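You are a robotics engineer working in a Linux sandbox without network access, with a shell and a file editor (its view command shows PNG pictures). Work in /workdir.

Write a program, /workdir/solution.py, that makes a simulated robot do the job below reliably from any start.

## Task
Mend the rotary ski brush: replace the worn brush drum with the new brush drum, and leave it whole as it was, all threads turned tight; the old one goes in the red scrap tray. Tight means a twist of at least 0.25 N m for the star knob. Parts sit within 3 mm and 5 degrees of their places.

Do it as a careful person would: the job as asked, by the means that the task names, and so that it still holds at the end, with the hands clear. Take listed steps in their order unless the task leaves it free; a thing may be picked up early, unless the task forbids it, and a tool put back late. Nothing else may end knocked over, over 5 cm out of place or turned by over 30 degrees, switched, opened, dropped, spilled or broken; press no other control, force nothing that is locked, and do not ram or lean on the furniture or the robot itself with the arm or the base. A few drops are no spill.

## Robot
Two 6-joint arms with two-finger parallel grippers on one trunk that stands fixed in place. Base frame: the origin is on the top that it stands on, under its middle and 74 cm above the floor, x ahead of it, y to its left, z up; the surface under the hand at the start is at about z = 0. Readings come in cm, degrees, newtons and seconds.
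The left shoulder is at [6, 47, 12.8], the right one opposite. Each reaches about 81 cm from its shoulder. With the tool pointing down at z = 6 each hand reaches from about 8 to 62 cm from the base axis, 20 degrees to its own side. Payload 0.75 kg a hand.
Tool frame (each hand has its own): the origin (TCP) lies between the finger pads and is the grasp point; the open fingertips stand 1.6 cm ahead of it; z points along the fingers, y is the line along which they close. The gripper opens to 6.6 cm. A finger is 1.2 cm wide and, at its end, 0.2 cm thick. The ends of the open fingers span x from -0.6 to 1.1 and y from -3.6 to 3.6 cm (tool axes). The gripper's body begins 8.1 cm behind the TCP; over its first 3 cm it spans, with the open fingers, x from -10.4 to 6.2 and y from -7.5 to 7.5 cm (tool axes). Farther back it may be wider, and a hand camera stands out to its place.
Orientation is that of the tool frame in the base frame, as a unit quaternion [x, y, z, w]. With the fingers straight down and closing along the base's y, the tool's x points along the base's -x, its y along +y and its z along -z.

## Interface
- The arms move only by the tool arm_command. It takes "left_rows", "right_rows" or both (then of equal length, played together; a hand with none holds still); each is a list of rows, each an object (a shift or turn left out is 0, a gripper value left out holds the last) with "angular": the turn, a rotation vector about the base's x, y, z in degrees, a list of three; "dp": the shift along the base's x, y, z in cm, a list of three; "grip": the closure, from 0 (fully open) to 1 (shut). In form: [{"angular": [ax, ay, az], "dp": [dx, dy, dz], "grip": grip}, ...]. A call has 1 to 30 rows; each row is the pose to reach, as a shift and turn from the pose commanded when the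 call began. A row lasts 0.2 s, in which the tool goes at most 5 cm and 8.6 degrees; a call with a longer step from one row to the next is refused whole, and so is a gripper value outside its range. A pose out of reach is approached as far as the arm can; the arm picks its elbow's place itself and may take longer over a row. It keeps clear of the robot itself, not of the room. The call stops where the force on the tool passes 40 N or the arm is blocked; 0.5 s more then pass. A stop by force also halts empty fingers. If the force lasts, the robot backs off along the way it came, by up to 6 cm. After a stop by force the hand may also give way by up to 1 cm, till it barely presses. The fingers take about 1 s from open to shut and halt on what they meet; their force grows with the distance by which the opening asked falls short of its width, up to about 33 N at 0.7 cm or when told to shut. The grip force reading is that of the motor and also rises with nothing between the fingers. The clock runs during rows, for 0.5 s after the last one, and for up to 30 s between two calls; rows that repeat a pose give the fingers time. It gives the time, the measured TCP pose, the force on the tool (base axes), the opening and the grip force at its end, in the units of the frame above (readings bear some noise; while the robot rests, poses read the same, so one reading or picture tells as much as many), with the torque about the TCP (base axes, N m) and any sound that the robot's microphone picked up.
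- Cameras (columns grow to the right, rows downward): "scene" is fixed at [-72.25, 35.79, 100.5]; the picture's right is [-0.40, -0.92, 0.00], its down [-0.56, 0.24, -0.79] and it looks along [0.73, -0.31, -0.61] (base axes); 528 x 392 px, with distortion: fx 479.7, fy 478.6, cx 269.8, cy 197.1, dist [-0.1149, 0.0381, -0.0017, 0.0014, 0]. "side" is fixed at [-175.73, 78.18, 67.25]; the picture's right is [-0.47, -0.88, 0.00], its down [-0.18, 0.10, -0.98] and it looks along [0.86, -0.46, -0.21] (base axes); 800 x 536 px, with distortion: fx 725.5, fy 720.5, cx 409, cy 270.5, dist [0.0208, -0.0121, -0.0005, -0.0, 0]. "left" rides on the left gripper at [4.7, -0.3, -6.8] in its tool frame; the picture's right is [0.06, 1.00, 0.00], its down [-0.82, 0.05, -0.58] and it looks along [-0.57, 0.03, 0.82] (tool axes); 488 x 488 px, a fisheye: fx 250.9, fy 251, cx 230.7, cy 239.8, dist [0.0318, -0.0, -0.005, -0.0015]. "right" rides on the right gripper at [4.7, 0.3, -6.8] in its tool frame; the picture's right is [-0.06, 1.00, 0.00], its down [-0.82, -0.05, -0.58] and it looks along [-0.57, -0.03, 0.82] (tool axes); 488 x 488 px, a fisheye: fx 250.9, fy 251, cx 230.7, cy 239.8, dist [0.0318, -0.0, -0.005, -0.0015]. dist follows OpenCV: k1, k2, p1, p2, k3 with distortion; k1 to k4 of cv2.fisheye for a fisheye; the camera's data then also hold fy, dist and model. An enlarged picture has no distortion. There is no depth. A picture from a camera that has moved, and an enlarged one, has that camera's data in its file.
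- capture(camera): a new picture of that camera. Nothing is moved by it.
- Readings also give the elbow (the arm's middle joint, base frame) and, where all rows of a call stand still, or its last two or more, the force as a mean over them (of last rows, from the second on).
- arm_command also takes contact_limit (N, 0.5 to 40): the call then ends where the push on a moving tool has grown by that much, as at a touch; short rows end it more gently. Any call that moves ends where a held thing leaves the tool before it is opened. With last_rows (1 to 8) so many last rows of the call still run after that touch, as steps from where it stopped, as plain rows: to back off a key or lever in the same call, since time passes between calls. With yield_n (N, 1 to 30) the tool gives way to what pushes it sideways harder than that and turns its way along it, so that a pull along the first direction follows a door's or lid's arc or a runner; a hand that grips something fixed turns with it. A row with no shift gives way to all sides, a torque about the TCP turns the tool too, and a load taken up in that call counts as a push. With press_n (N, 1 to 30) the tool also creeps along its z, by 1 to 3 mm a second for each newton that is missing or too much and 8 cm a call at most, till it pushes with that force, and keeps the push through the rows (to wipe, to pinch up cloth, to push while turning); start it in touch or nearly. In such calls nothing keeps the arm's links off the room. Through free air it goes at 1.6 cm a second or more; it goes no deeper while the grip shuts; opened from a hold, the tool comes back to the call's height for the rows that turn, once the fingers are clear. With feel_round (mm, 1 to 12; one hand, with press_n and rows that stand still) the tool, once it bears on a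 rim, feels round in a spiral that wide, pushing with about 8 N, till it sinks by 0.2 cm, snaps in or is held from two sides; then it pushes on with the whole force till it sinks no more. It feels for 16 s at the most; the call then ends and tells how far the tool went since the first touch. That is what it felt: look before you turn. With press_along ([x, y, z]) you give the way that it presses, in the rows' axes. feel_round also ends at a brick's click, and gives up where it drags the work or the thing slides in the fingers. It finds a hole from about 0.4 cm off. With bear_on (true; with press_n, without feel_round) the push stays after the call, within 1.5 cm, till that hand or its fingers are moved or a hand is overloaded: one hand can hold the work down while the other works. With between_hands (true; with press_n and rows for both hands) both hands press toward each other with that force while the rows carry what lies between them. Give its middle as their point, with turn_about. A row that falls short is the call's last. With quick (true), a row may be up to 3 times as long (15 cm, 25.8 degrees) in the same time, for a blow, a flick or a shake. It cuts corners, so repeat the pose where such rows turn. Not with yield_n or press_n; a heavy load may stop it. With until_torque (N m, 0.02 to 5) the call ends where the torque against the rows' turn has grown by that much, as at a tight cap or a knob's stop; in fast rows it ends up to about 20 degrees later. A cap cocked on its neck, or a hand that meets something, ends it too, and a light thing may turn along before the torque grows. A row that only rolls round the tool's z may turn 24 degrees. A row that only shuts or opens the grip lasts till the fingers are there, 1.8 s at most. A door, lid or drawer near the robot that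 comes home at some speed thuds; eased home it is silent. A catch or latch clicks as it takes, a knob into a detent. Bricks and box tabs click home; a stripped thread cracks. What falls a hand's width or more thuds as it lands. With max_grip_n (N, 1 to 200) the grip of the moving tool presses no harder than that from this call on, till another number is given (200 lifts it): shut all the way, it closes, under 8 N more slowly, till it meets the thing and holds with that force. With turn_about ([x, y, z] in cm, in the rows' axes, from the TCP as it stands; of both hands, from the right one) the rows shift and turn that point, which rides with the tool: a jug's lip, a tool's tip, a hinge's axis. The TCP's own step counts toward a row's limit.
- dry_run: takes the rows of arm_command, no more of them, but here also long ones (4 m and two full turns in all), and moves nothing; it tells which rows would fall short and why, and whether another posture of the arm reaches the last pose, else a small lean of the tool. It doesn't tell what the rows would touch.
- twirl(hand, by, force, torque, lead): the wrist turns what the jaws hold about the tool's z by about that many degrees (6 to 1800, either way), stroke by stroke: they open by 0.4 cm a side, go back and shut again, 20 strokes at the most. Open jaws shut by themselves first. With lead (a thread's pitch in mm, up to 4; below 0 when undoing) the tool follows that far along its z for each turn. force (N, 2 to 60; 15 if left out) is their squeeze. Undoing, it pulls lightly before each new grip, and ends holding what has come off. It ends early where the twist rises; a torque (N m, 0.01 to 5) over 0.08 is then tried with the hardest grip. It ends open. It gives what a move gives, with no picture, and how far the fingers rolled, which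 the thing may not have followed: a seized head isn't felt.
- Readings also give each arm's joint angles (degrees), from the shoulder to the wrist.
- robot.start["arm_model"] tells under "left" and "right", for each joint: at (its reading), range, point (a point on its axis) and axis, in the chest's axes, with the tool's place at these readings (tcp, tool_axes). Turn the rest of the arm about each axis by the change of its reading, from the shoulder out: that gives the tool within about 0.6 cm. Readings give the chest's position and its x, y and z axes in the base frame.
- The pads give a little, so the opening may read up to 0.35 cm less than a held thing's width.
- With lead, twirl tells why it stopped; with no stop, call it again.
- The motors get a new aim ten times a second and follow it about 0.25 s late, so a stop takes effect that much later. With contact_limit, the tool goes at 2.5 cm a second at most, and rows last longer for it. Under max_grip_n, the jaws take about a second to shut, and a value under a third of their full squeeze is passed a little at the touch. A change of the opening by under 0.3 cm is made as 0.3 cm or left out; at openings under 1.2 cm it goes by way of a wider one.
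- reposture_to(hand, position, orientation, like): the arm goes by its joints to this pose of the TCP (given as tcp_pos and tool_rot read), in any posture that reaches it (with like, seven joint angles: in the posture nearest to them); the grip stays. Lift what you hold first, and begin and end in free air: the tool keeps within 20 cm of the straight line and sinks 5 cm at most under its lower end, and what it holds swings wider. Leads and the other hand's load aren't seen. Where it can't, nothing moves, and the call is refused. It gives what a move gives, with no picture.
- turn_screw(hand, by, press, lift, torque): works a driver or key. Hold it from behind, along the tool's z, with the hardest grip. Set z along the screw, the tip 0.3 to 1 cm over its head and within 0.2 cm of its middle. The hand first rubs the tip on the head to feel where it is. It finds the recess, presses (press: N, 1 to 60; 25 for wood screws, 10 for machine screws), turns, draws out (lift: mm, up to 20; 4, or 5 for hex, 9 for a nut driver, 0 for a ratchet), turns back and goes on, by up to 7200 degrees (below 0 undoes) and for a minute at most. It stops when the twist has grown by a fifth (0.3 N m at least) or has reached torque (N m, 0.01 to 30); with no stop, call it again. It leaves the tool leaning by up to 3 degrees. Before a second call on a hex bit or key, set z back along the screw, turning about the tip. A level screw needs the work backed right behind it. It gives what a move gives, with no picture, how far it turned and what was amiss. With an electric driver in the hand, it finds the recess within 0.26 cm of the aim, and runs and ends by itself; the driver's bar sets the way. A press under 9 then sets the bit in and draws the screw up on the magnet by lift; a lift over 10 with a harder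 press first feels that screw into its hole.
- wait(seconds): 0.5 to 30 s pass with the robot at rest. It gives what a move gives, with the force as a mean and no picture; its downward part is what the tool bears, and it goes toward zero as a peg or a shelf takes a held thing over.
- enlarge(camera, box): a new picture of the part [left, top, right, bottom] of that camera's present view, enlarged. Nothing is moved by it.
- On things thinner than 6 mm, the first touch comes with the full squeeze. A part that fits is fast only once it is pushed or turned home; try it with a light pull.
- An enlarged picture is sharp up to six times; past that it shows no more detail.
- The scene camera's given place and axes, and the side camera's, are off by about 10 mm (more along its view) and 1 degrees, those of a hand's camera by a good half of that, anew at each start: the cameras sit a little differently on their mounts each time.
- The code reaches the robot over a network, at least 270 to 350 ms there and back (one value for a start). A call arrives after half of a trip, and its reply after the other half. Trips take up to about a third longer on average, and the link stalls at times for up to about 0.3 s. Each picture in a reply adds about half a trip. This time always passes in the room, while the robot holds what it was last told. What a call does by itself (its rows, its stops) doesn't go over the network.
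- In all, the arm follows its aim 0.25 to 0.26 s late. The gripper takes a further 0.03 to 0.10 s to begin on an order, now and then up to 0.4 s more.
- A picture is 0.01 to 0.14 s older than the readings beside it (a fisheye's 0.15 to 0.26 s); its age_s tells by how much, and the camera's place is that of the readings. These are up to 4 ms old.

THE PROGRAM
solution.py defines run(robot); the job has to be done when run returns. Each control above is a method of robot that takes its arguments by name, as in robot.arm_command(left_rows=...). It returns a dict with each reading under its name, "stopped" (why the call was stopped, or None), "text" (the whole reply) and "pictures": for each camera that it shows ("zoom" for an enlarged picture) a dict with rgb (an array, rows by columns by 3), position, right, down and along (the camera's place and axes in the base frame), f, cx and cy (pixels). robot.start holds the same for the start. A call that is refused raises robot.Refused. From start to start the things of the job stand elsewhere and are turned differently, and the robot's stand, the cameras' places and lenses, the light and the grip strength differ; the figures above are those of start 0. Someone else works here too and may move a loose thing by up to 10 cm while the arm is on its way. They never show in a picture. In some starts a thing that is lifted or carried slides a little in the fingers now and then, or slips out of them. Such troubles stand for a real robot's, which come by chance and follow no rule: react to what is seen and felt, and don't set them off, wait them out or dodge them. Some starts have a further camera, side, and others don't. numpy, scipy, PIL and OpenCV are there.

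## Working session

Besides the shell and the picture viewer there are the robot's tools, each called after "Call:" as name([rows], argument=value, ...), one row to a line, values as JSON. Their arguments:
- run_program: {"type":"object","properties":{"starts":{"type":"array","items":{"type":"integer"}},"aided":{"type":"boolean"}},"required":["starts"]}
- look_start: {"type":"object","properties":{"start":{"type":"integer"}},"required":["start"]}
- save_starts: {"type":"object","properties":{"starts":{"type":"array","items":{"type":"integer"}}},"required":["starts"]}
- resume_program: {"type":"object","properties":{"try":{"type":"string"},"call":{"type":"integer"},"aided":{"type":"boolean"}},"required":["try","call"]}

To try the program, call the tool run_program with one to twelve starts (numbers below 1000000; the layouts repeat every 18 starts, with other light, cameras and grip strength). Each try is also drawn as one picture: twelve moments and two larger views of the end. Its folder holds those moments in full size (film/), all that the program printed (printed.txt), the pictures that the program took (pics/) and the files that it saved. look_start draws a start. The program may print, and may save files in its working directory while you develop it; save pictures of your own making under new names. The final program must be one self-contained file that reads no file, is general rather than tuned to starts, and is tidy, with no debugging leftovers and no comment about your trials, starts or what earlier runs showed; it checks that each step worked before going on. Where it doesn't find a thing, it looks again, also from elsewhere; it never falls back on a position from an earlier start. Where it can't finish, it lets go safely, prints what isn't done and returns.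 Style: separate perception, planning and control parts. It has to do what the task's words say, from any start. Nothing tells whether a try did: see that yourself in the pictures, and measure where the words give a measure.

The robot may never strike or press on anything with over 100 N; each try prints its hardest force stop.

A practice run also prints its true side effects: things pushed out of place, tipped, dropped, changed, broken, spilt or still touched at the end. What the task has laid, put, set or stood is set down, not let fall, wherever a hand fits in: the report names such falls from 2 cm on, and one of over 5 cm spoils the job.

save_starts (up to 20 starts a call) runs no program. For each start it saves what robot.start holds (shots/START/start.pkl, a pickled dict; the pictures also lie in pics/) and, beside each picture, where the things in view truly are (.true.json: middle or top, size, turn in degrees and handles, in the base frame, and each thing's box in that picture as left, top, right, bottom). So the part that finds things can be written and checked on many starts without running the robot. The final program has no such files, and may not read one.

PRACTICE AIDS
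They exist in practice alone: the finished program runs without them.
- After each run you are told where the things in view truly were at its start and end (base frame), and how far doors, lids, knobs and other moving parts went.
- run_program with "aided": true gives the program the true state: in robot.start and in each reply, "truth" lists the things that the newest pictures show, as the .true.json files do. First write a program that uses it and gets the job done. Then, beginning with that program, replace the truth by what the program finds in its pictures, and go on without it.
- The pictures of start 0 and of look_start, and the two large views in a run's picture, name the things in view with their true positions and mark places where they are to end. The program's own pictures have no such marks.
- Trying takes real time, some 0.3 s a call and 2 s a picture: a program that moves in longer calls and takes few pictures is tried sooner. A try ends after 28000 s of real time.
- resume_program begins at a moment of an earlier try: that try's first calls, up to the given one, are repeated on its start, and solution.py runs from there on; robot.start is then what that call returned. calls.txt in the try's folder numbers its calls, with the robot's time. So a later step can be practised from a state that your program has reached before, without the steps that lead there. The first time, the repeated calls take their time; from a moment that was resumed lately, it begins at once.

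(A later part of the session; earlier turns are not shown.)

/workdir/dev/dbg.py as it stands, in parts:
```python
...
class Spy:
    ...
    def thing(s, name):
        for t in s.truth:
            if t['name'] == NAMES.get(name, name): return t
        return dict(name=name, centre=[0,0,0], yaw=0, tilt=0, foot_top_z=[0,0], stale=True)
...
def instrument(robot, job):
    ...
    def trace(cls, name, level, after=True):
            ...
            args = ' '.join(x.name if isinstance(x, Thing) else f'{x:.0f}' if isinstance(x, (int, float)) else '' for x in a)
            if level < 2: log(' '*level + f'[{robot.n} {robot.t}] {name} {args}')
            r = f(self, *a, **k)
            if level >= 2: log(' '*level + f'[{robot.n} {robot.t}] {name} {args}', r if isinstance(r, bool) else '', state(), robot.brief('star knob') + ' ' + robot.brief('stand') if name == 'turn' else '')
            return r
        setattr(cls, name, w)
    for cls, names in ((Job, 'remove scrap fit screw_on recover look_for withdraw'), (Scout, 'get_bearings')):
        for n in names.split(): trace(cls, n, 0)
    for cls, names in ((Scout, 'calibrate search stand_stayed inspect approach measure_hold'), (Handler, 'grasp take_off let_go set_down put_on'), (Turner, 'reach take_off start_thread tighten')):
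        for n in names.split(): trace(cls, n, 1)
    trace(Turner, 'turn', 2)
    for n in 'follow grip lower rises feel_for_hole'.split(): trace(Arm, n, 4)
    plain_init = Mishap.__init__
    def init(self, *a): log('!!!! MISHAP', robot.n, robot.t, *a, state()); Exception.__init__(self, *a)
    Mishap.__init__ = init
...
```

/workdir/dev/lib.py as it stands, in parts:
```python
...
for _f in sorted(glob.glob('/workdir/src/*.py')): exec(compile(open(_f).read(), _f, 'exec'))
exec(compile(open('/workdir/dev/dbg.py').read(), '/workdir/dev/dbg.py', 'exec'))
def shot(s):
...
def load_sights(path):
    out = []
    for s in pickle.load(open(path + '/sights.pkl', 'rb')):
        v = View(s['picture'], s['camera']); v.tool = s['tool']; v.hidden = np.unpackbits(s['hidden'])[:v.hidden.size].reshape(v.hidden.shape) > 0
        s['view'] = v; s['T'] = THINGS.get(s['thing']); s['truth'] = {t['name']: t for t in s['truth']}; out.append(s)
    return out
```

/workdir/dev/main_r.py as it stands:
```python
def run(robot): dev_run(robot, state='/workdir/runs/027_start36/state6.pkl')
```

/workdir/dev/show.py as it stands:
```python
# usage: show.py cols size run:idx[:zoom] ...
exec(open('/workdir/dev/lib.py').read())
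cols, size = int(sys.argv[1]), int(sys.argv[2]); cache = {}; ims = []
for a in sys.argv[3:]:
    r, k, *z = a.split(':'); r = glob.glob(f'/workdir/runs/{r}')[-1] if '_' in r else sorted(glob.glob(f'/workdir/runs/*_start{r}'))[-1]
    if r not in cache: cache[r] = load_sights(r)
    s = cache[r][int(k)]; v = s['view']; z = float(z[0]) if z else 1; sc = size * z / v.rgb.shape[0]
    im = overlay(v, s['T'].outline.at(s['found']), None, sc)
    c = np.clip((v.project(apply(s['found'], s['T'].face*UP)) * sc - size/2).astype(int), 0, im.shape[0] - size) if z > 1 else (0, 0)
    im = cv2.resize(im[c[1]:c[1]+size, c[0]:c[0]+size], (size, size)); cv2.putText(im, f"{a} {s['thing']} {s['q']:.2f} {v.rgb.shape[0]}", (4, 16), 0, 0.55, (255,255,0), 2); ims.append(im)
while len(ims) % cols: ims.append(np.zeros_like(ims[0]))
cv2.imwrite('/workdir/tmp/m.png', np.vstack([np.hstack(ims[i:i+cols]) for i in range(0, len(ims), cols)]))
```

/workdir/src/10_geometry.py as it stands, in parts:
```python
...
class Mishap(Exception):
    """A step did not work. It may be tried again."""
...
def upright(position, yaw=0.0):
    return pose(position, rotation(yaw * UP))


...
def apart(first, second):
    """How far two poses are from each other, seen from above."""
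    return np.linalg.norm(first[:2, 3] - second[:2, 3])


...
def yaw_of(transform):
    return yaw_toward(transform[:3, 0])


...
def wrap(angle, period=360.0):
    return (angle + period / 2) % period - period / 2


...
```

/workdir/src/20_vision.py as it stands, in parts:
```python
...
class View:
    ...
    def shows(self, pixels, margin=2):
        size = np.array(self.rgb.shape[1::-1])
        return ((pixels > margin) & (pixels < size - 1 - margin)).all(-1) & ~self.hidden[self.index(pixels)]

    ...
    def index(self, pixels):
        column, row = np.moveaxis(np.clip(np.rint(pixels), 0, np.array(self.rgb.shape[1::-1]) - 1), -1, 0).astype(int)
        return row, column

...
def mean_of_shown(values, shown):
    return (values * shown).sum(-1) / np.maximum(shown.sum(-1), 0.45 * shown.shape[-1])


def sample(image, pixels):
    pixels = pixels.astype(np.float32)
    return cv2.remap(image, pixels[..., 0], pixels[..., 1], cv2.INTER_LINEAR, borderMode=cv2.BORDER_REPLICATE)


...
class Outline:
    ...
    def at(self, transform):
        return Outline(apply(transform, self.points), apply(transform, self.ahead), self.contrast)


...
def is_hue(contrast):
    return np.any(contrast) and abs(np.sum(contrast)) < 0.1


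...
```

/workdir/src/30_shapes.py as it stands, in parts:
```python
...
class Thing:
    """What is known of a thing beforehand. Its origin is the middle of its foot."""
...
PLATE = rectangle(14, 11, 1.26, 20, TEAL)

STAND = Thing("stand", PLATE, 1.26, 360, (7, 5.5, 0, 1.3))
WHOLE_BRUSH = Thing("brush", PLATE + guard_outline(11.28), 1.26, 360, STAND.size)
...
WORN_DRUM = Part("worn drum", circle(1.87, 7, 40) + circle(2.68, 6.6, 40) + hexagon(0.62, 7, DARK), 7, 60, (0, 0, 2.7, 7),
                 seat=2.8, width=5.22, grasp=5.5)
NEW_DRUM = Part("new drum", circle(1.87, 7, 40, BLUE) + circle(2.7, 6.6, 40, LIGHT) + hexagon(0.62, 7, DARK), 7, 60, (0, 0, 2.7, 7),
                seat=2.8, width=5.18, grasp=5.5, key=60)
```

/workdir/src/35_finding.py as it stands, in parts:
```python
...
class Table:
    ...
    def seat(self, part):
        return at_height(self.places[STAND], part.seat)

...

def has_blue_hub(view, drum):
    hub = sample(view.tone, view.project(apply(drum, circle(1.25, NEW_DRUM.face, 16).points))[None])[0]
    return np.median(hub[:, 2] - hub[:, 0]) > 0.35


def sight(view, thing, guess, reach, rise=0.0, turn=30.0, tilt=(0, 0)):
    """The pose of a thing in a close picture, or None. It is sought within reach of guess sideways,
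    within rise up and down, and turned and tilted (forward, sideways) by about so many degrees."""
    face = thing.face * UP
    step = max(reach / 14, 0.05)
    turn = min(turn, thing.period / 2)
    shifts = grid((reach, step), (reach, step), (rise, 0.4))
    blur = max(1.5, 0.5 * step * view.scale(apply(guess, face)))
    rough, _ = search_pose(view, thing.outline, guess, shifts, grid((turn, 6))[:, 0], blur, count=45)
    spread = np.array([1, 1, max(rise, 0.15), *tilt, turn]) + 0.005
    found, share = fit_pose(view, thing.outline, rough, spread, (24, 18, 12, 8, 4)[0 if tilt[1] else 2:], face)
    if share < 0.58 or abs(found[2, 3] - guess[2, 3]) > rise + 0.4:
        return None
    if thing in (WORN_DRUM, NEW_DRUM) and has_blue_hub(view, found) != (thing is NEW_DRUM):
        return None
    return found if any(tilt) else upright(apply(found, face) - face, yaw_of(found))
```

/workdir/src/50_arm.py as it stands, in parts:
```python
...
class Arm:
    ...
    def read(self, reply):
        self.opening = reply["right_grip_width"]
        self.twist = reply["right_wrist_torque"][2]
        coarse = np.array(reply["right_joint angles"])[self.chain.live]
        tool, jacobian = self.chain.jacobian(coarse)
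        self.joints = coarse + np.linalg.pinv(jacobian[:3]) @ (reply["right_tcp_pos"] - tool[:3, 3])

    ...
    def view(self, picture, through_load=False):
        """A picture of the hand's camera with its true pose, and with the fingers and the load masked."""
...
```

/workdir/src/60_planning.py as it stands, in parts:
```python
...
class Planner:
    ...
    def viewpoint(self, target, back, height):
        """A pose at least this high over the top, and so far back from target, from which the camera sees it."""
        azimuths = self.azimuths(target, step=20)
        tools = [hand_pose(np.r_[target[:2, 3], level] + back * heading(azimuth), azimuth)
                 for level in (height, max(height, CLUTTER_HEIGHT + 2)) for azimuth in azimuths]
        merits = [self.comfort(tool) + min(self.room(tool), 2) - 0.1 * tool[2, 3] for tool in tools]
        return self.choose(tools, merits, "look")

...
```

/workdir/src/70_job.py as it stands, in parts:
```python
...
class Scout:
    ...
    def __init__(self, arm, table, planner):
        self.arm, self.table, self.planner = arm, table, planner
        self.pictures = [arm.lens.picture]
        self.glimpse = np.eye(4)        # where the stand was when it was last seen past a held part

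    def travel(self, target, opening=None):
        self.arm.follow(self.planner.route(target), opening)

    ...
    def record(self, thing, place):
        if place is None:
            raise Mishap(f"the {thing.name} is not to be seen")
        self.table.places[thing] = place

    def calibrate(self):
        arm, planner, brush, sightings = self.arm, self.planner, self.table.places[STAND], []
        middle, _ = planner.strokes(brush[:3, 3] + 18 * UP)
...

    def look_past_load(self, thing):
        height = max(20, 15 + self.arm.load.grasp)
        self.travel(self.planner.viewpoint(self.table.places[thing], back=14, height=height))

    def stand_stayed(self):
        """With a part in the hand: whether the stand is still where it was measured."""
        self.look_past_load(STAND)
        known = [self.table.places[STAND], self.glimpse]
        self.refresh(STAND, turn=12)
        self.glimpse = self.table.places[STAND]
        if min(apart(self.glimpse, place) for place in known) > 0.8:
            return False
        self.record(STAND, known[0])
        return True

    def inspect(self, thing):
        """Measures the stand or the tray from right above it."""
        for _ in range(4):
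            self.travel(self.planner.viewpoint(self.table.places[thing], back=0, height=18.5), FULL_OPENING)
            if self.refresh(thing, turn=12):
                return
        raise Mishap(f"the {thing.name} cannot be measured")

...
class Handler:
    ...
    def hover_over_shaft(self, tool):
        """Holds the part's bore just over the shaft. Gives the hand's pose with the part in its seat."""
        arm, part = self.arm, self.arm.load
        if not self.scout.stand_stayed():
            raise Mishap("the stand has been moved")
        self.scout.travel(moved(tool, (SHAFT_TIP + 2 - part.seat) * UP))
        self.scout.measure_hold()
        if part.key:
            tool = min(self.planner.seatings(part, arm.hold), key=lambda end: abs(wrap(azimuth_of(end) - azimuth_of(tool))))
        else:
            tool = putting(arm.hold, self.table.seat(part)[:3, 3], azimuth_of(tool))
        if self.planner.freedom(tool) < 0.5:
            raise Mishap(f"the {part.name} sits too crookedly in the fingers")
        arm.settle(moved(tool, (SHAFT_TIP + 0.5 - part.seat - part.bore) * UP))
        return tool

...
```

View /workdir/tmp/m.png

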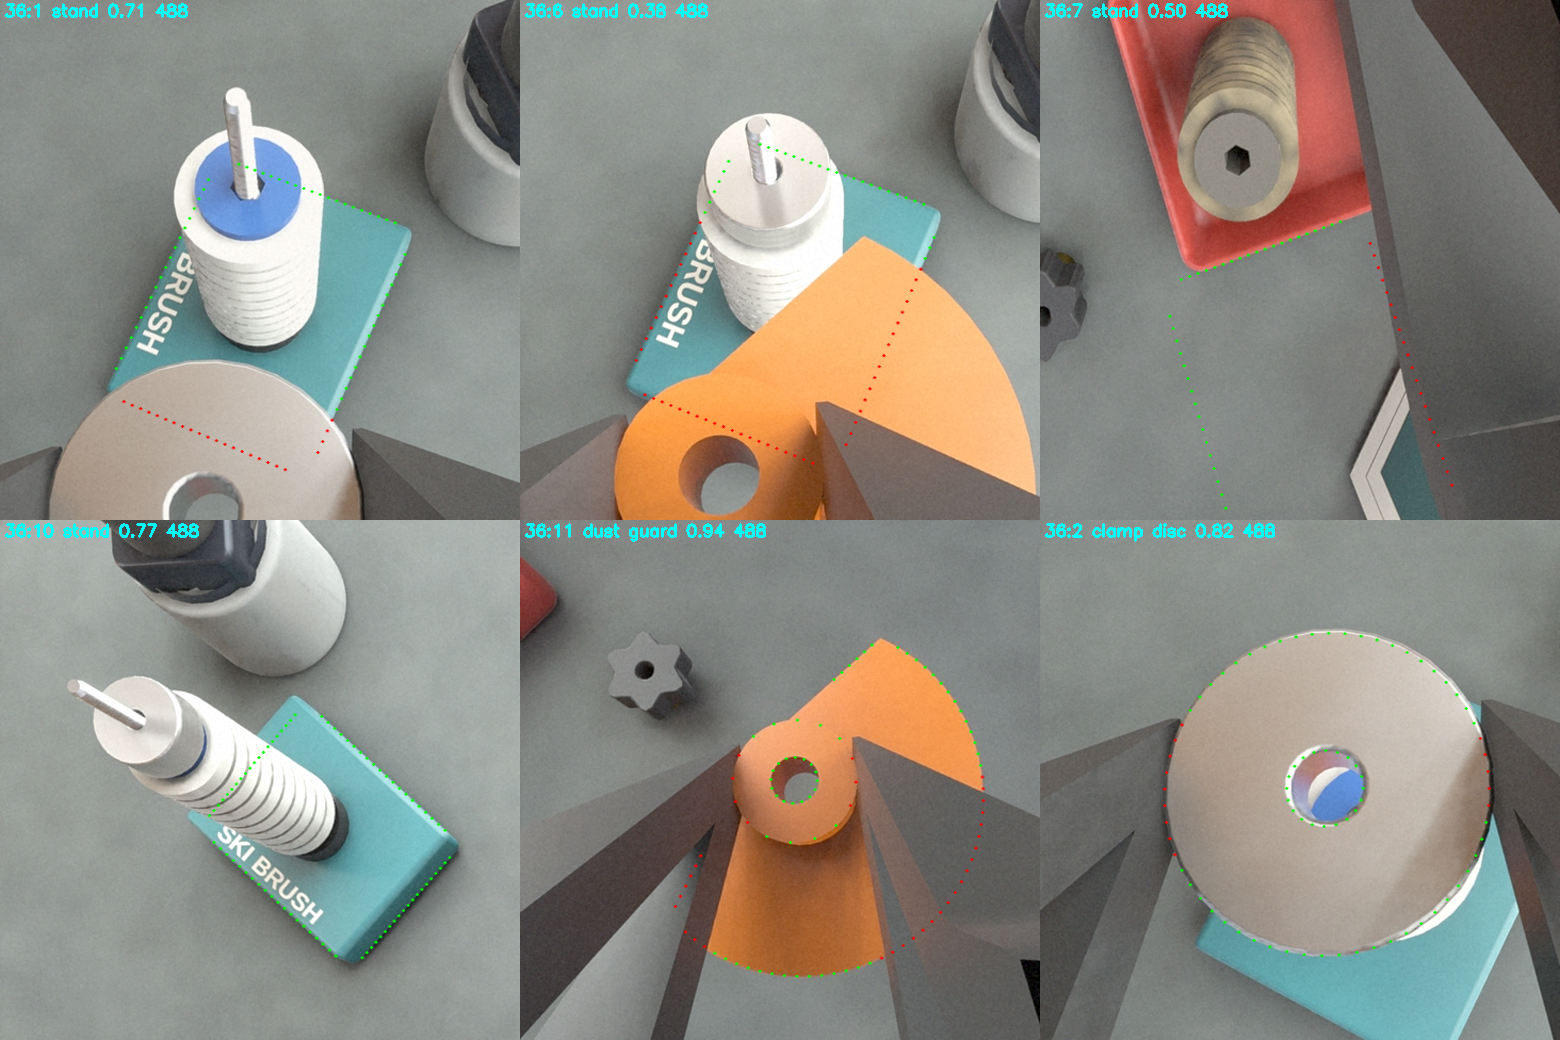

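```bash
cd /workdir; python3 - <<'EOF'
p='src/30_shapes.py'; s=open(p).read()
s=s.replace('STAND = Thing("stand", PLATE, 1.26, 360,','STAND = Thing("stand", PLATE, 1.26, 180,')
open(p,'w').write(s)
p='src/35_finding.py'; s=open(p).read()
a=s.index('def has_blue_hub'); b=s.index('def sight(')
s=s[:a]+'''def has_its_hue(view, thing, place):
    """Whether the picture shows the thing's hue just inside its outline. The worn drum is told by not being blue."""
    hue = thing.outline.contrast[0]
    if not is_hue(hue):
        return thing is not WORN_DRUM or not has_its_hue(view, NEW_DRUM, place)
    outline = thing.outline[(thing.outline.contrast == hue).all(1)].at(place)
    pixels, _, outward = view.trace(outline.points, outline.ahead)
    inside = sample(view.tone, (pixels - 4 * outward)[None])[0]
    return mean_of_shown(inside @ hue < -0.3, view.shows(pixels)) > 0.4


'''+s[b:]
s=s.replace('''    if share < 0.58 or abs(found[2, 3] - guess[2, 3]) > rise + 0.4:
        return None
    if thing in (WORN_DRUM, NEW_DRUM) and has_blue_hub(view, found) != (thing is NEW_DRUM):
        return None
''','''    if share < 0.58 or abs(found[2, 3] - guess[2, 3]) > rise + 0.4 or not has_its_hue(view, thing, found):
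        return None
''')
open(p,'w').write(s)
p='src/70_job.py'; s=open(p).read()
s=s.replace("        self.glimpse = np.eye(4)        # where the stand was when it was last seen past a held part\n","        self.stand_in_doubt = False\n")
s=s.replace('''            raise Mishap(f"the {thing.name} is not to be seen")
''','''            raise Mishap(f"the {thing.name} is not to be seen")
        if thing is STAND and STAND in self.table.places:       # its plate looks the same after half a turn
            last = yaw_of(self.table.places[STAND])
            place = upright(place[:3, 3], last + wrap(yaw_of(place) - last, 180))
''')
a=s.index('    def look_past_load'); b=s.index('    def inspect(self')
s=s[:a]+'''    def look_past_load(self, thing):
        height = max(20, 15 + self.arm.load.grasp)
        self.travel(self.planner.viewpoint(self.table.places[thing], back=16, height=height))

    def check_stand(self):
        """With a part in the hand, sees that the stand is still in its place, unless a doubt has just been settled."""
        if self.stand_in_doubt:
            self.stand_in_doubt = False
            return
        stack = self.table.stack
        top, place = (stack[-1], self.table.seat(stack[-1])) if stack else (STAND, self.table.places[STAND])
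        self.look_past_load(STAND)
        seen = self.sight(top, place, reach=1.5, turn=12)
        self.stand_in_doubt = seen is None or apart(seen, place) > 0.8
        if self.stand_in_doubt:
            raise Mishap("the stand is not seen where it was")

'''+s[b:]
s=s.replace('''        if not self.scout.stand_stayed():
            raise Mishap("the stand has been moved")
''','''        self.scout.check_stand()
''')
open(p,'w').write(s)
p='dev/dbg.py'; s=open(p).read()
s=s.replace("stand_stayed","check_stand")
open(p,'w').write(s)
EOF
cat > dev/t14.py <<'EOF'
exec(open('/workdir/dev/lib.py').read())
for r in sys.argv[1:]:
    print([(i, s['thing'], round(s['q'], 2)) for i, s in enumerate(load_sights(glob.glob(f'/workdir/runs/{r}')[0])) if s['T'] and not has_its_hue(s['view'], s['T'], s['found'])])
EOF
python3 dev/t14.py 027_start36 027_start39 027_start41 028_start36
echo "def run(robot): dev_run(robot, state='/workdir/runs/028_start36/state7.pkl')" > dev/main_r.py; dev/build.sh dev/main_r.py
```

```text
[]
[]
[(1, 'brush', 0.55)]
[(6, 'stand', 0.38), (7, 'stand', 0.5), (8, 'stand', 0.53), (22, 'dust guard', 0.14)]
```

Call:
resume_program(try="028_start36", call=280, aided=true)

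```text
start 36: the program ran to its end; ended at 907 s after 170 calls; force stops 0; side effects: none; picture: runs/029_start36/film.png
truly, at the start (base frame, cm): new brush drum middle [12.2, 0.0, 3.5], turned -148.0 degrees; clamp disc middle [3.5, -16.3, 10.4], turned -45.0 degrees; dust guard middle [4.4, -15.4, 7.8], turned -45.0 degrees; star knob middle [3.5, -16.3, 13.5], turned -45.0 degrees; worn brush drum middle [3.5, -16.3, 6.3], turned -45.0 degrees; scrap top [31.1, -26.8, 0.4], turned 177.0 degrees; red scrap tray middle [31.1, -26.8, 1.5], turned 177.0 degrees; leaflet middle [45.2, -7.3, 13.3], turned -51.0 degrees; brush stand middle [3.5, -16.3, 6.6], turned -45.0 degrees
truly, at the end (base frame, cm): new brush drum middle [3.6, -16.2, 6.3], turned -105.0 degrees; clamp disc middle [3.5, -16.2, 10.4], turned -45.0 degrees; dust guard middle [4.4, -15.3, 7.8], turned -46.0 degrees; star knob middle [3.5, -16.2, 13.5], turned 41.0 degrees; worn brush drum middle [31.0, -27.4, 3.9], turned -75.0 degrees; scrap top [31.1, -26.8, 0.4], turned 177.0 degrees; red scrap tray middle [31.1, -26.8, 1.5], turned 177.0 degrees; leaflet middle [45.2, -7.3, 13.3], turned -51.0 degrees
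done 450 907.3
```

```bash
cd /workdir; grep -av "follow" runs/029_start36/log.txt | cut -c1-230 | head -120; python3 - <<'EOF'
import pickle
L = pickle.load(open('/workdir/runs/029_start36/calls.pkl','rb'))
for n,k,r in L[::-1]:
    if r.get('truth'):
        for t in r['truth']:
            if 'knob' in t['name']: print(t)
        break
EOF
```

```text
==== step 7 at call 280
[280 0] fit dust guard
 [280 0] approach dust guard
   sight#0 dust guard q0.95 [ 36.87 -53.99  -0.39] y-152.7 t0.0 d [ 0.01  0.02 -0.06] | dust guard [37.7, -54.2, 4.6] y-152.0 t0 f0.0 1.3s 
 [283 558.5] grasp dust guard  
    [287 565.3] lower  False p[ 36.5  -54.6    9.29] az-113 err[-0.04  0.18  0.08] w4.37 F[1.3, -1.2, 3.4] Tz0.03 
    [288 566.8] grip 0  p[ 36.49 -54.6    9.21] az-113 err[-0.05  0.17  0.  ] w2.26 F[1.0, -0.1, 3.8] Tz-0.03 
 [289 567.9] put_on 
 [290 567.9] check_stand 
   sight#1 clamp disc q0.77 [  4.26 -16.55   9.76] y-45.8 t0.0 d [ 0.18  0.03 -0.04] | clamp disc [3.5, -16.1, 10.4] y-45.0 t0 f9.8 0.1s 
 [294 576.0] measure_hold 
   sight#2 dust guard q0.93 [  4.12 -16.81  14.9 ] y-44.7 t0.6 d [-0.07 -0.12 -0.03] | dust guard [4.4, -15.7, 19.6] y-44.0 t1 f14.9 0.7s 
    [304 587.9] lower  True p[  4.84 -16.56  12.73] az-7 err[-0.02  0.11  0.29] w2.26 F[1.2, -1.9, 8.0] Tz0.02 | dust guard [4.4, -15.3, 7.8] y-45.0 t0 f3.2 
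 [304 587.9] let_go 
 [306 590.6] inspect stand
   sight#3 stand q0.87 [  4.08 -16.6   -0.  ] y-45.8 t0.0 d [-0.   -0.01 -0.01] | stand [3.5, -16.2, 6.6] y-45.0 t0 f0.0 0.2s 
   sight#4 dust guard q0.94 [  4.09 -16.46   3.16] y-46.4 t0.0 d [ 0.01  0.14 -0.04] | dust guard [4.4, -15.3, 7.8] y-46.0 t0 f3.2 0.6s 
==== step 8 at call 310
[310 593.5] screw_on 
 [310 593.5] approach star knob
   sight#5 star knob q0.84 [ 37.25 -41.86  -0.18] y-75.7 t0.0 d [0.05 0.   0.03] | star knob [37.3, -41.0, 1.2] y-75.0 t0 f0.0 2.2s 
 [313 599.8] grasp star knob  
    [317 607.3] lower  False p[ 37.34 -41.88   1.5 ] az-76 err[ 0.09 -0.02 -0.02] w5.77 F[0.0, -1.4, 1.8] Tz0.02 
    [318 608.8] grip 0  p[ 37.38 -41.86   1.47] az-76 err[ 0.13  0.   -0.05] w3.55 F[-0.4, -0.9, 2.5] Tz0.05 
 [319 609.9] start_thread 
 [319 609.9] check_stand 
   sight#6 dust guard q0.68 [  4.06 -16.49   3.09] y-46.4 t0.0 d [-0.02  0.1  -0.11] | dust guard [4.4, -15.3, 7.8] y-46.0 t0 f3.2 0.1s 
 [323 617.0] measure_hold 
   sight#7 star knob q0.73 [  4.2  -16.37  15.01] y9.2 t0.3 d [-0.1   0.12 -0.28] | star knob [3.7, -16.1, 16.3] y10.0 t0 f15.2 1.3s 
    [332 627.7] lower  True p[  4.13 -16.56  14.86] az10 err[-0.06  0.02  0.29] w3.55 F[1.1, -0.2, 9.1] Tz-0.08 | star knob [3.5, -16.2, 14.3] y11.0 t0 f13.1 
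    [335 632.2] rises  False p[  4.19 -16.66  14.84] az-40 err[0.03 0.   0.02] w3.55 F[-0.6, 1.9, 3.1] Tz-0.04 | star knob [3.5, -16.3, 14.3] y-39.0 t0 f13.1 
 [335 632.2] let_go 
 [337 634.9] tighten 
 [337 634.9] reach -1
 [337 634.9] inspect stand
   sight#8 stand q0.97 [  4.03 -16.55   0.03] y-45.8 t0.0 d [-0.05  0.05  0.03] | stand [3.5, -16.2, 6.6] y-45.0 t0 f0.0 0.2s 
   sight#9 star knob q0.95 [  4.13 -16.5   13.54] y-40.1 t0.0 d [0.1  0.05 0.78] | star knob [3.5, -16.2, 14.3] y-39.0 t0 f13.1 2.0s 
  [344 646.8] turn -40 -45  p[  4.08 -16.58  14.7 ] az-45 err[-0.05 -0.08 -0.12] w3.55 F[4.5, 8.0, -2.5] Tz0.17 star knob [3.5, -16.3, 14.3] y-44.0 t0 f13.1 stand [3.5, -16.2, 6.6] y-45.0 t0 f0.0
   sight#10 star knob q0.85 [  4.05 -16.47  13.08] y-45.0 t0.0 d [-0.07  0.03 -0.04] | star knob [3.5, -16.2, 14.3] y-44.0 t0 f13.1 0.4s 
  [348 654.8] turn 15 -45  p[  4.21 -16.65  14.81] az-45 err[ 0.16 -0.18 -0.01] w3.55 F[5.3, 1.1, 3.3] Tz0.24 star knob [3.5, -16.3, 14.2] y-104.0 t0 f13.1 stand [3.5, -16.2, 6.6] y-45.0 t0 f0.0
  [350 661.0] turn 15 -45  p[  4.14 -16.59  14.76] az-45 err[ 0.09 -0.12 -0.06] w3.55 F[5.1, 3.5, 1.2] Tz0.19 star knob [3.5, -16.3, 14.2] y-165.0 t0 f13.1 stand [3.5, -16.2, 6.6] y-45.0 t0 f0.0
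  [352 667.2] turn 15 -45  p[  4.2  -16.66  14.74] az-45 err[ 0.15 -0.19 -0.05] w3.55 F[5.3, 3.5, 2.1] Tz0.21 star knob [3.5, -16.3, 14.2] y135.0 t0 f13.0 stand [3.5, -16.2, 6.6] y-45.0 t0 f0.0
  [354 673.4] turn 15 -45  p[  4.21 -16.65  14.74] az-45 err[ 0.16 -0.18 -0.03] w3.55 F[5.8, 1.9, 3.5] Tz0.23 star knob [3.5, -16.3, 14.2] y74.0 t0 f13.0 stand [3.5, -16.2, 6.6] y-45.0 t0 f0.0
  [356 679.6] turn 15 -45  p[  4.16 -16.63  14.68] az-45 err[ 0.11 -0.17 -0.07] w3.55 F[6.1, 2.4, 1.6] Tz0.19 star knob [3.5, -16.2, 14.2] y14.0 t0 f13.0 stand [3.5, -16.2, 6.6] y-45.0 t0 f0.0
  [358 685.9] turn 15 -45  p[  4.14 -16.62  14.71] az-45 err[ 0.09 -0.15 -0.02] w3.55 F[6.3, 1.6, 1.6] Tz0.17 star knob [3.5, -16.2, 14.1] y-46.0 t0 f13.0 stand [3.5, -16.2, 6.6] y-45.0 t0 f0.0
  [360 692.1] turn 15 -45  p[  4.17 -16.62  14.63] az-45 err[ 0.12 -0.16 -0.08] w3.55 F[5.2, 7.1, -0.7] Tz0.16 star knob [3.5, -16.3, 14.1] y-106.0 t0 f13.0 stand [3.5, -16.2, 6.6] y-45.0 t0 f0.0
  [362 698.3] turn 15 -45  p[  4.18 -16.61  14.66] az-45 err[ 0.13 -0.14 -0.03] w3.55 F[5.4, 4.0, 1.4] Tz0.12 star knob [3.5, -16.2, 14.1] y-167.0 t0 f12.9 stand [3.5, -16.2, 6.6] y-45.0 t0 f0.0
   sight#11 star knob q0.83 [  4.04 -16.49  12.93] y-47.6 t0.0 d [-0.01 -0.02 -0.03] | star knob [3.5, -16.2, 14.1] y-167.0 t0 f12.9 0.5s 
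  [366 706.4] turn 12 -45  p[  4.01 -16.51  14.54] az-45 err[-0.03 -0.02 -0.13] w3.55 F[4.2, 11.2, -0.5] Tz0.14 star knob [3.5, -16.3, 14.1] y135.0 t0 f12.9 stand [3.5, -16.3, 6.6] y-45.0 t0 f0.0
  [368 712.9] turn 15 -45  p[  4.13 -16.59  14.69] az-45 err[ 0.09 -0.11  0.05] w3.55 F[4.8, 2.5, 1.5] Tz0.18 star knob [3.5, -16.3, 14.0] y75.0 t0 f12.9 stand [3.5, -16.2, 6.6] y-45.0 t0 f0.0
  [370 719.0] turn 15 -45  p[  4.18 -16.64  14.56] az-45 err[ 0.14 -0.15 -0.07] w3.55 F[5.2, 3.9, 1.7] Tz0.2 star knob [3.5, -16.3, 14.0] y14.0 t0 f12.9 stand [3.5, -16.2, 6.6] y-45.0 t0 f0.0
  [372 725.2] turn 15 -45  p[  4.18 -16.63  14.54] az-45 err[ 0.13 -0.14 -0.06] w3.55 F[4.9, 2.8, 1.6] Tz0.19 star knob [3.5, -16.3, 14.0] y-46.0 t0 f12.9 stand [3.5, -16.2, 6.6] y-45.0 t0 f0.0
  [374 731.4] turn 15 -45  p[  4.14 -16.56  14.52] az-45 err[ 0.1  -0.07 -0.06] w3.55 F[5.1, 2.3, 1.2] Tz0.22 star knob [3.5, -16.2, 14.0] y-106.0 t0 f12.8 stand [3.5, -16.2, 6.6] y-45.0 t0 f0.0
  [376 737.9] turn 15 -45  p[  4.15 -16.58  14.51] az-45 err[ 0.1  -0.1  -0.05] w3.55 F[4.5, 5.5, 0.6] Tz0.24 star knob [3.5, -16.2, 14.0] y-166.0 t0 f12.8 stand [3.5, -16.2, 6.6] y-45.0 t0 f0.0
  [378 744.2] turn 15 -45  p[  4.21 -16.64  14.53] az-45 err[ 0.16 -0.15 -0.01] w3.55 F[5.0, 2.5, 2.2] Tz0.2 star knob [3.5, -16.3, 13.9] y133.0 t0 f12.8 stand [3.5, -16.2, 6.6] y-45.0 t0 f0.0
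  [380 750.5] turn 15 -45  p[  4.23 -16.68  14.46] az-45 err[ 0.19 -0.19 -0.06] w3.55 F[6.6, -2.3, 3.1] Tz0.23 star knob [3.5, -16.2, 13.9] y73.0 t0 f12.8 stand [3.5, -16.2, 6.6] y-45.0 t0 f0.0
   sight#12 star knob q0.84 [  4.01 -16.47  12.75] y-47.5 t0.0 d [-0.03  0.02 -0.05] | star knob [3.5, -16.2, 13.9] y73.0 t0 f12.8 0.5s 
  [384 758.6] turn 13 -45  p[  3.98 -16.46  14.4 ] az-45 err[-0.03  0.01 -0.1 ] w3.55 F[2.4, 12.6, 0.3] Tz0.18 star knob [3.5, -16.3, 13.9] y15.0 t0 f12.7 stand [3.5, -16.3, 6.6] y-45.0 t0 f0.0
  [386 764.6] turn 15 -45  p[  4.18 -16.62  14.52] az-45 err[ 0.16 -0.15  0.04] w3.55 F[6.3, 2.0, 2.6] Tz0.24 star knob [3.5, -16.3, 13.9] y-45.0 t0 f12.7 stand [3.5, -16.2, 6.6] y-45.0 t0 f0.0
  [388 771.0] turn 15 -45  p[  4.15 -16.57  14.37] az-45 err[ 0.14 -0.1  -0.09] w3.55 F[4.7, 3.6, 1.9] Tz0.22 star knob [3.5, -16.3, 13.9] y-105.0 t0 f12.7 stand [3.5, -16.2, 6.6] y-45.0 t0 f0.0
  [390 777.3] turn 15 -45  p[  4.18 -16.6   14.35] az-45 err[ 0.17 -0.13 -0.09] w3.55 F[4.2, 4.1, 0.1] Tz0.19 star knob [3.5, -16.3, 13.8] y-166.0 t0 f12.7 stand [3.5, -16.2, 6.6] y-45.0 t0 f0.0
  [392 783.4] turn 15 -45  p[  4.15 -16.57  14.42] az-45 err[ 0.13 -0.11  0.  ] w3.55 F[5.1, 3.4, 1.6] Tz0.2 star knob [3.5, -16.3, 13.8] y134.0 t0 f12.7 stand [3.5, -16.2, 6.6] y-45.0 t0 f0.0
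  [394 790.1] turn 15 -45  p[  4.2  -16.62  14.33] az-45 err[ 0.19 -0.15 -0.06] w3.55 F[6.2, 0.9, 1.5] Tz0.25 star knob [3.5, -16.2, 13.8] y73.0 t0 f12.6 stand [3.5, -16.2, 6.6] y-45.0 t0 f0.0
  [396 796.3] turn 15 -45  p[  4.15 -16.56  14.35] az-45 err[ 0.14 -0.09 -0.02] w3.55 F[4.7, 4.3, 0.5] Tz0.21 star knob [3.5, -16.2, 13.8] y13.0 t0 f12.6 stand [3.5, -16.2, 6.6] y-45.0 t0 f0.0
  [398 802.5] turn 15 -45  p[  4.18 -16.62  14.29] az-45 err[ 0.17 -0.15 -0.06] w3.55 F[6.5, 2.9, 2.2] Tz0.22 star knob [3.5, -16.2, 13.8] y-47.0 t0 f12.6 stand [3.5, -16.2, 6.6] y-45.0 t0 f0.0
   sight#13 star knob q0.85 [  4.04 -16.48  12.57] y-47.8 t0.0 d [ 0.03 -0.01 -0.06] | star knob [3.5, -16.2, 13.8] y-47.0 t0 f12.6 0.5s 
  [402 810.4] turn 12 -45  p[  4.   -16.47  14.29] az-45 err[-0.04  0.01 -0.05] w3.55 F[3.2, 11.5, -0.7] Tz0.14 star knob [3.5, -16.3, 13.7] y-105.0 t0 f12.6 stand [3.5, -16.2, 6.6] y-45.0 t0 f0.0
  [404 816.9] turn 15 -45  p[  4.21 -16.68  14.28] az-46 err[ 0.17 -0.2  -0.04] w3.55 F[7.2, -1.1, 5.0] Tz0.18 star knob [3.5, -16.2, 13.7] y-165.0 t0 f12.6 stand [3.5, -16.2, 6.6] y-45.0 t0 f0.0
  [406 823.3] turn 15 -45  p[  4.24 -16.69  14.18] az-45 err[ 0.2  -0.21 -0.12] w3.55 F[5.5, 2.7, 0.4] Tz0.27 star knob [3.5, -16.2, 13.7] y135.0 t0 f12.5 stand [3.5, -16.2, 6.6] y-45.0 t0 f0.0
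  [408 829.7] turn 15 -45  p[  4.15 -16.59  14.3 ] az-45 err[ 0.11 -0.1   0.03] w3.55 F[4.6, 3.7, 0.8] Tz0.2 star knob [3.5, -16.2, 13.7] y75.0 t0 f12.5 stand [3.5, -16.2, 6.6] y-45.0 t0 f0.0
  [410 835.8] turn 15 -45  p[  4.22 -16.68  14.17] az-45 err[ 0.18 -0.2  -0.08] w3.55 F[6.5, 2.6, 2.0] Tz0.19 star knob [3.5, -16.2, 13.7] y15.0 t0 f12.5 stand [3.5, -16.2, 6.6] y-45.0 t0 f0.0
  [412 842.1] turn 15 -45  p[  4.13 -16.58  14.19] az-45 err[ 0.09 -0.1  -0.04] w3.55 F[5.1, 5.2, 1.5] Tz0.17 star knob [3.5, -16.2, 13.6] y-46.0 t0 f12.5 stand [3.5, -16.2, 6.6] y-45.0 t0 f0.0
  [414 848.3] turn 15 -45  p[  4.2  -16.61  14.16] az-45 err[ 0.16 -0.13 -0.05] w3.55 F[6.0, 2.2, 2.1] Tz0.2 star knob [3.5, -16.2, 13.6] y-106.0 t0 f12.5 stand [3.5, -16.2, 6.6] y-45.0 t0 f0.0
  [416 854.5] turn 15 -45  p[  4.16 -16.6   14.06] az-45 err[ 0.12 -0.11 -0.13] w3.55 F[5.4, 4.9, 0.1] Tz0.19 star knob [3.5, -16.2, 13.6] y-166.0 t0 f12.4 stand [3.5, -16.2, 6.6] y-45.0 t0 f0.0
   sight#14 star knob q0.85 [  4.06 -16.48  12.43] y-47.0 t0.0 d [ 0.02  0.   -0.04] | star knob [3.5, -16.2, 13.6] y-166.0 t0 f12.4 0.7s 
    [420 861.2] grip 0  p[  3.93 -16.58  14.09] az14 err[-0.13 -0.1  -0.07] w3.55 F[0.5, 4.0, 0.3] Tz0.1 
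  [421 862.5] turn 13 1  p[  3.93 -16.58  14.11] az1 err[-0.13 -0.09 -0.06] w3.55 F[1.4, 7.2, 0.6] Tz0.17 star knob [3.5, -16.2, 13.6] y-179.0 t0 f12.4 stand [3.5, -16.2, 6.6] y-45.0 t0 f0.0
  [422 863.8] turn 1 -11  p[  3.96 -16.52  14.06] az-11 err[-0.1  -0.04 -0.1 ] w3.55 F[2.9, 8.7, -0.1] Tz0.22 star knob [3.5, -16.2, 13.6] y169.0 t0 f12.4 stand [3.5, -16.2, 6.6] y-45.0 t0 f0.0
  [423 865.1] turn -11 -23  p[  3.98 -16.53  14.06] az-23 err[-0.08 -0.04 -0.1 ] w3.55 F[3.0, 8.5, 0.1] Tz0.22 star knob [3.5, -16.2, 13.6] y157.0 t0 f12.4 stand [3.5, -16.2, 6.6] y-45.0 t0 f0.0
  [424 866.4] turn -23 -35  p[  4.   -16.51  14.06] az-35 err[-0.06 -0.02 -0.1 ] w3.55 F[1.9, 9.4, -0.6] Tz0.16 star knob [3.5, -16.2, 13.6] y145.0 t0 f12.4 stand [3.5, -16.2, 6.6] y-45.0 t0 f0.0
  [425 867.6] turn -35 -45  p[  4.04 -16.51  14.08] az-45 err[-0.02 -0.03 -0.08] w3.55 F[3.2, 7.2, 0.3] Tz0.17 star knob [3.5, -16.2, 13.6] y135.0 t0 f12.4 stand [3.5, -16.2, 6.6] y-45.0 t0 f0.0
    [427 873.0] grip 0  p[  4.15 -16.48  14.13] az15 err[ 0.1   0.   -0.02] w3.55 F[-1.3, -6.4, 0.0] Tz-0.16 
  [428 874.2] turn 15 3  p[  4.18 -16.54  14.13] az4 err[ 0.12 -0.06 -0.02] w3.55 F[4.6, 4.4, 0.9] Tz0.21 star knob [3.5, -16.2, 13.6] y123.0 t0 f12.4 stand [3.5, -16.2, 6.6] y-45.0 t0 f0.0
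  [429 875.6] turn 3 -9  p[  4.17 -16.57  14.12] az-9 err[ 0.11 -0.09 -0.02] w3.55 F[4.4, 4.4, 1.4] Tz0.24 star knob [3.5, -16.2, 13.6] y111.0 t0 f12.4 stand [3.5, -16.2, 6.6] y-45.0 t0 f0.0
  [430 876.9] turn -9 -21  p[  4.2  -16.61  14.12] az-21 err[ 0.14 -0.13 -0.02] w3.55 F[4.3, 4.8, 0.9] Tz0.18 star knob [3.5, -16.2, 13.6] y99.0 t0 f12.4 stand [3.5, -16.2, 6.6] y-45.0 t0 f0.0
  [431 878.2] turn -21 -33  p[  4.21 -16.64  14.1 ] az-33 err[ 0.15 -0.15 -0.03] w3.55 F[5.1, 1.7, 1.5] Tz0.24 star knob [3.5, -16.2, 13.6] y87.0 t0 f12.4 stand [3.5, -16.2, 6.6] y-45.0 t0 f0.0
  [432 879.5] turn -33 -45  p[  4.21 -16.7   14.09] az-45 err[ 0.16 -0.21 -0.05] w3.55 F[4.7, 3.9, 1.3] Tz0.3 star knob [3.5, -16.2, 13.5] y75.0 t0 f12.4 stand [3.5, -16.2, 6.6] y-45.0 t0 f0.0
    [434 884.1] grip 0  p[  4.11 -16.54  14.1 ] az15 err[ 0.05 -0.06 -0.02] w3.55 F[-1.0, -8.2, 1.1] Tz-0.16 
  [435 885.4] turn 15 3  p[  4.13 -16.56  14.1 ] az3 err[ 0.08 -0.07 -0.03] w3.55 F[3.5, 8.5, 1.3] Tz0.31 star knob [3.5, -16.2, 13.5] y63.0 t0 f12.4 stand [3.5, -16.2, 6.6] y-45.0 t0 f0.0
  [436 886.7] turn 3 -9  p[  4.12 -16.58  14.06] az-8 err[ 0.06 -0.1  -0.06] w3.55 F[3.8, 7.3, 0.6] Tz0.5 star knob [3.5, -16.2, 13.5] y52.0 t0 f12.4 stand [3.5, -16.2, 6.6] y-45.0 t0 f0.0
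  [437 887.8] turn -9 -14  p[  4.11 -16.59  14.06] az-13 err[ 0.05 -0.11 -0.06] w3.55 F[3.8, 5.9, 0.2] Tz0.55 star knob [3.5, -16.2, 13.5] y48.0 t0 f12.4 stand [3.5, -16.2, 6.6] y-45.0 t0 f0.0
  [438 888.9] turn -14 -19  p[  4.08 -16.61  14.05] az-17 err[ 0.02 -0.13 -0.07] w3.55 F[3.3, 6.6, 0.4] Tz0.61 star knob [3.5, -16.2, 13.5] y44.0 t0 f12.4 stand [3.5, -16.2, 6.6] y-45.0 t0 f0.0
  [439 889.9] turn -19 -24  p[  4.02 -16.62  14.03] az-22 err[-0.04 -0.14 -0.08] w3.55 F[2.7, 6.6, -0.8] Tz0.72 star knob [3.5, -16.2, 13.5] y41.0 t0 f12.4 stand [3.5, -16.2, 6.6] y-45.0 t0 f0.0
 [440 891.8] inspect stand
   sight#15 stand q0.97 [  4.05 -16.56   0.02] y-46.0 t0.0 d [ 0.02 -0.01 -0.01] | stand [3.5, -16.2, 6.6] y-45.0 t0 f0.0 0.2s 
   sight#16 star knob q0.89 [  4.16 -16.5   12.84] y-19.4 t0.0 d [0.11 0.06 0.44] | star knob [3.5, -16.2, 13.5] y41.0 t0 f12.4 1.2s 
==== step 9 at call 444
[444 894.6] scrap 
 [444 894.6] inspect scrap tray
   sight#17 scrap tray q0.97 [ 31.26 -27.61  -0.38] y-3.7 t0.0 d [-0.13 -0.06 -0.38] | scrap tray [31.1, -26.8, 1.5] y177.0 t0 f0.0 0.1s 
   sight#18 worn drum q0.96 [ 31.25 -28.16   0.19] y-76.3 t0.0 d [ 0.01 -0.01 -0.03] | worn drum [31.0, -27.4, 3.9] y-75.0 t0 f0.4 1.4s 
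[448 901.1] withdraw 
{'name': 'star knob', 'centre': [3.5, -16.2, 13.5], 'size': [4.2, 3.6, 2.3], 'yaw': 41.0, 'tilt': 0, 'foot_top_z': [12.4, 14.7]}
```

View /workdir/runs/029_start36/film.png

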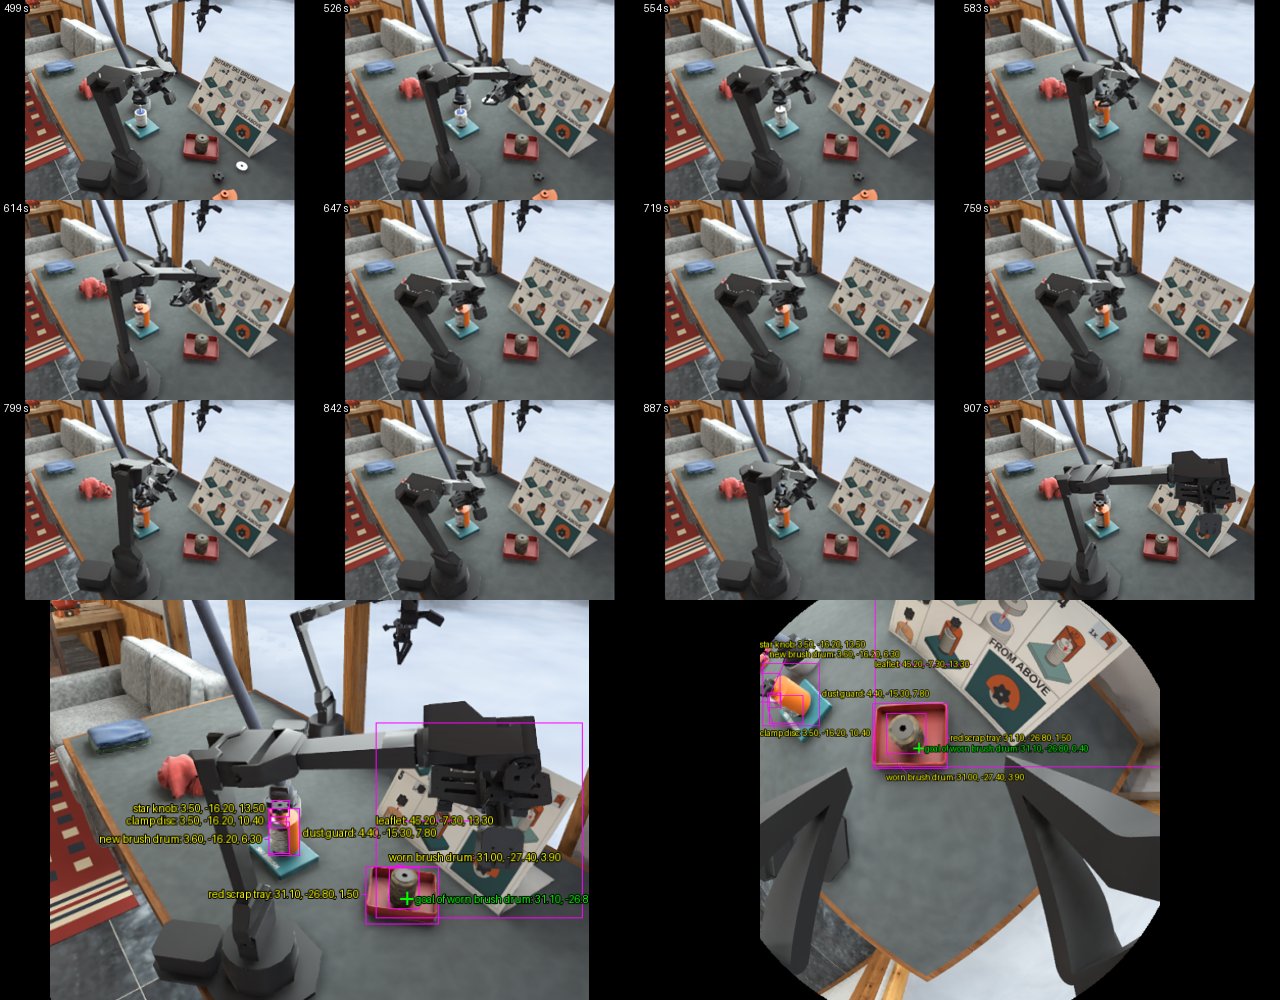

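```bash
cd /workdir; python3 dev/show.py 3 560 36:16 36:9 36:14 36:7 36:6 36:5
```

```text
(no output)
```

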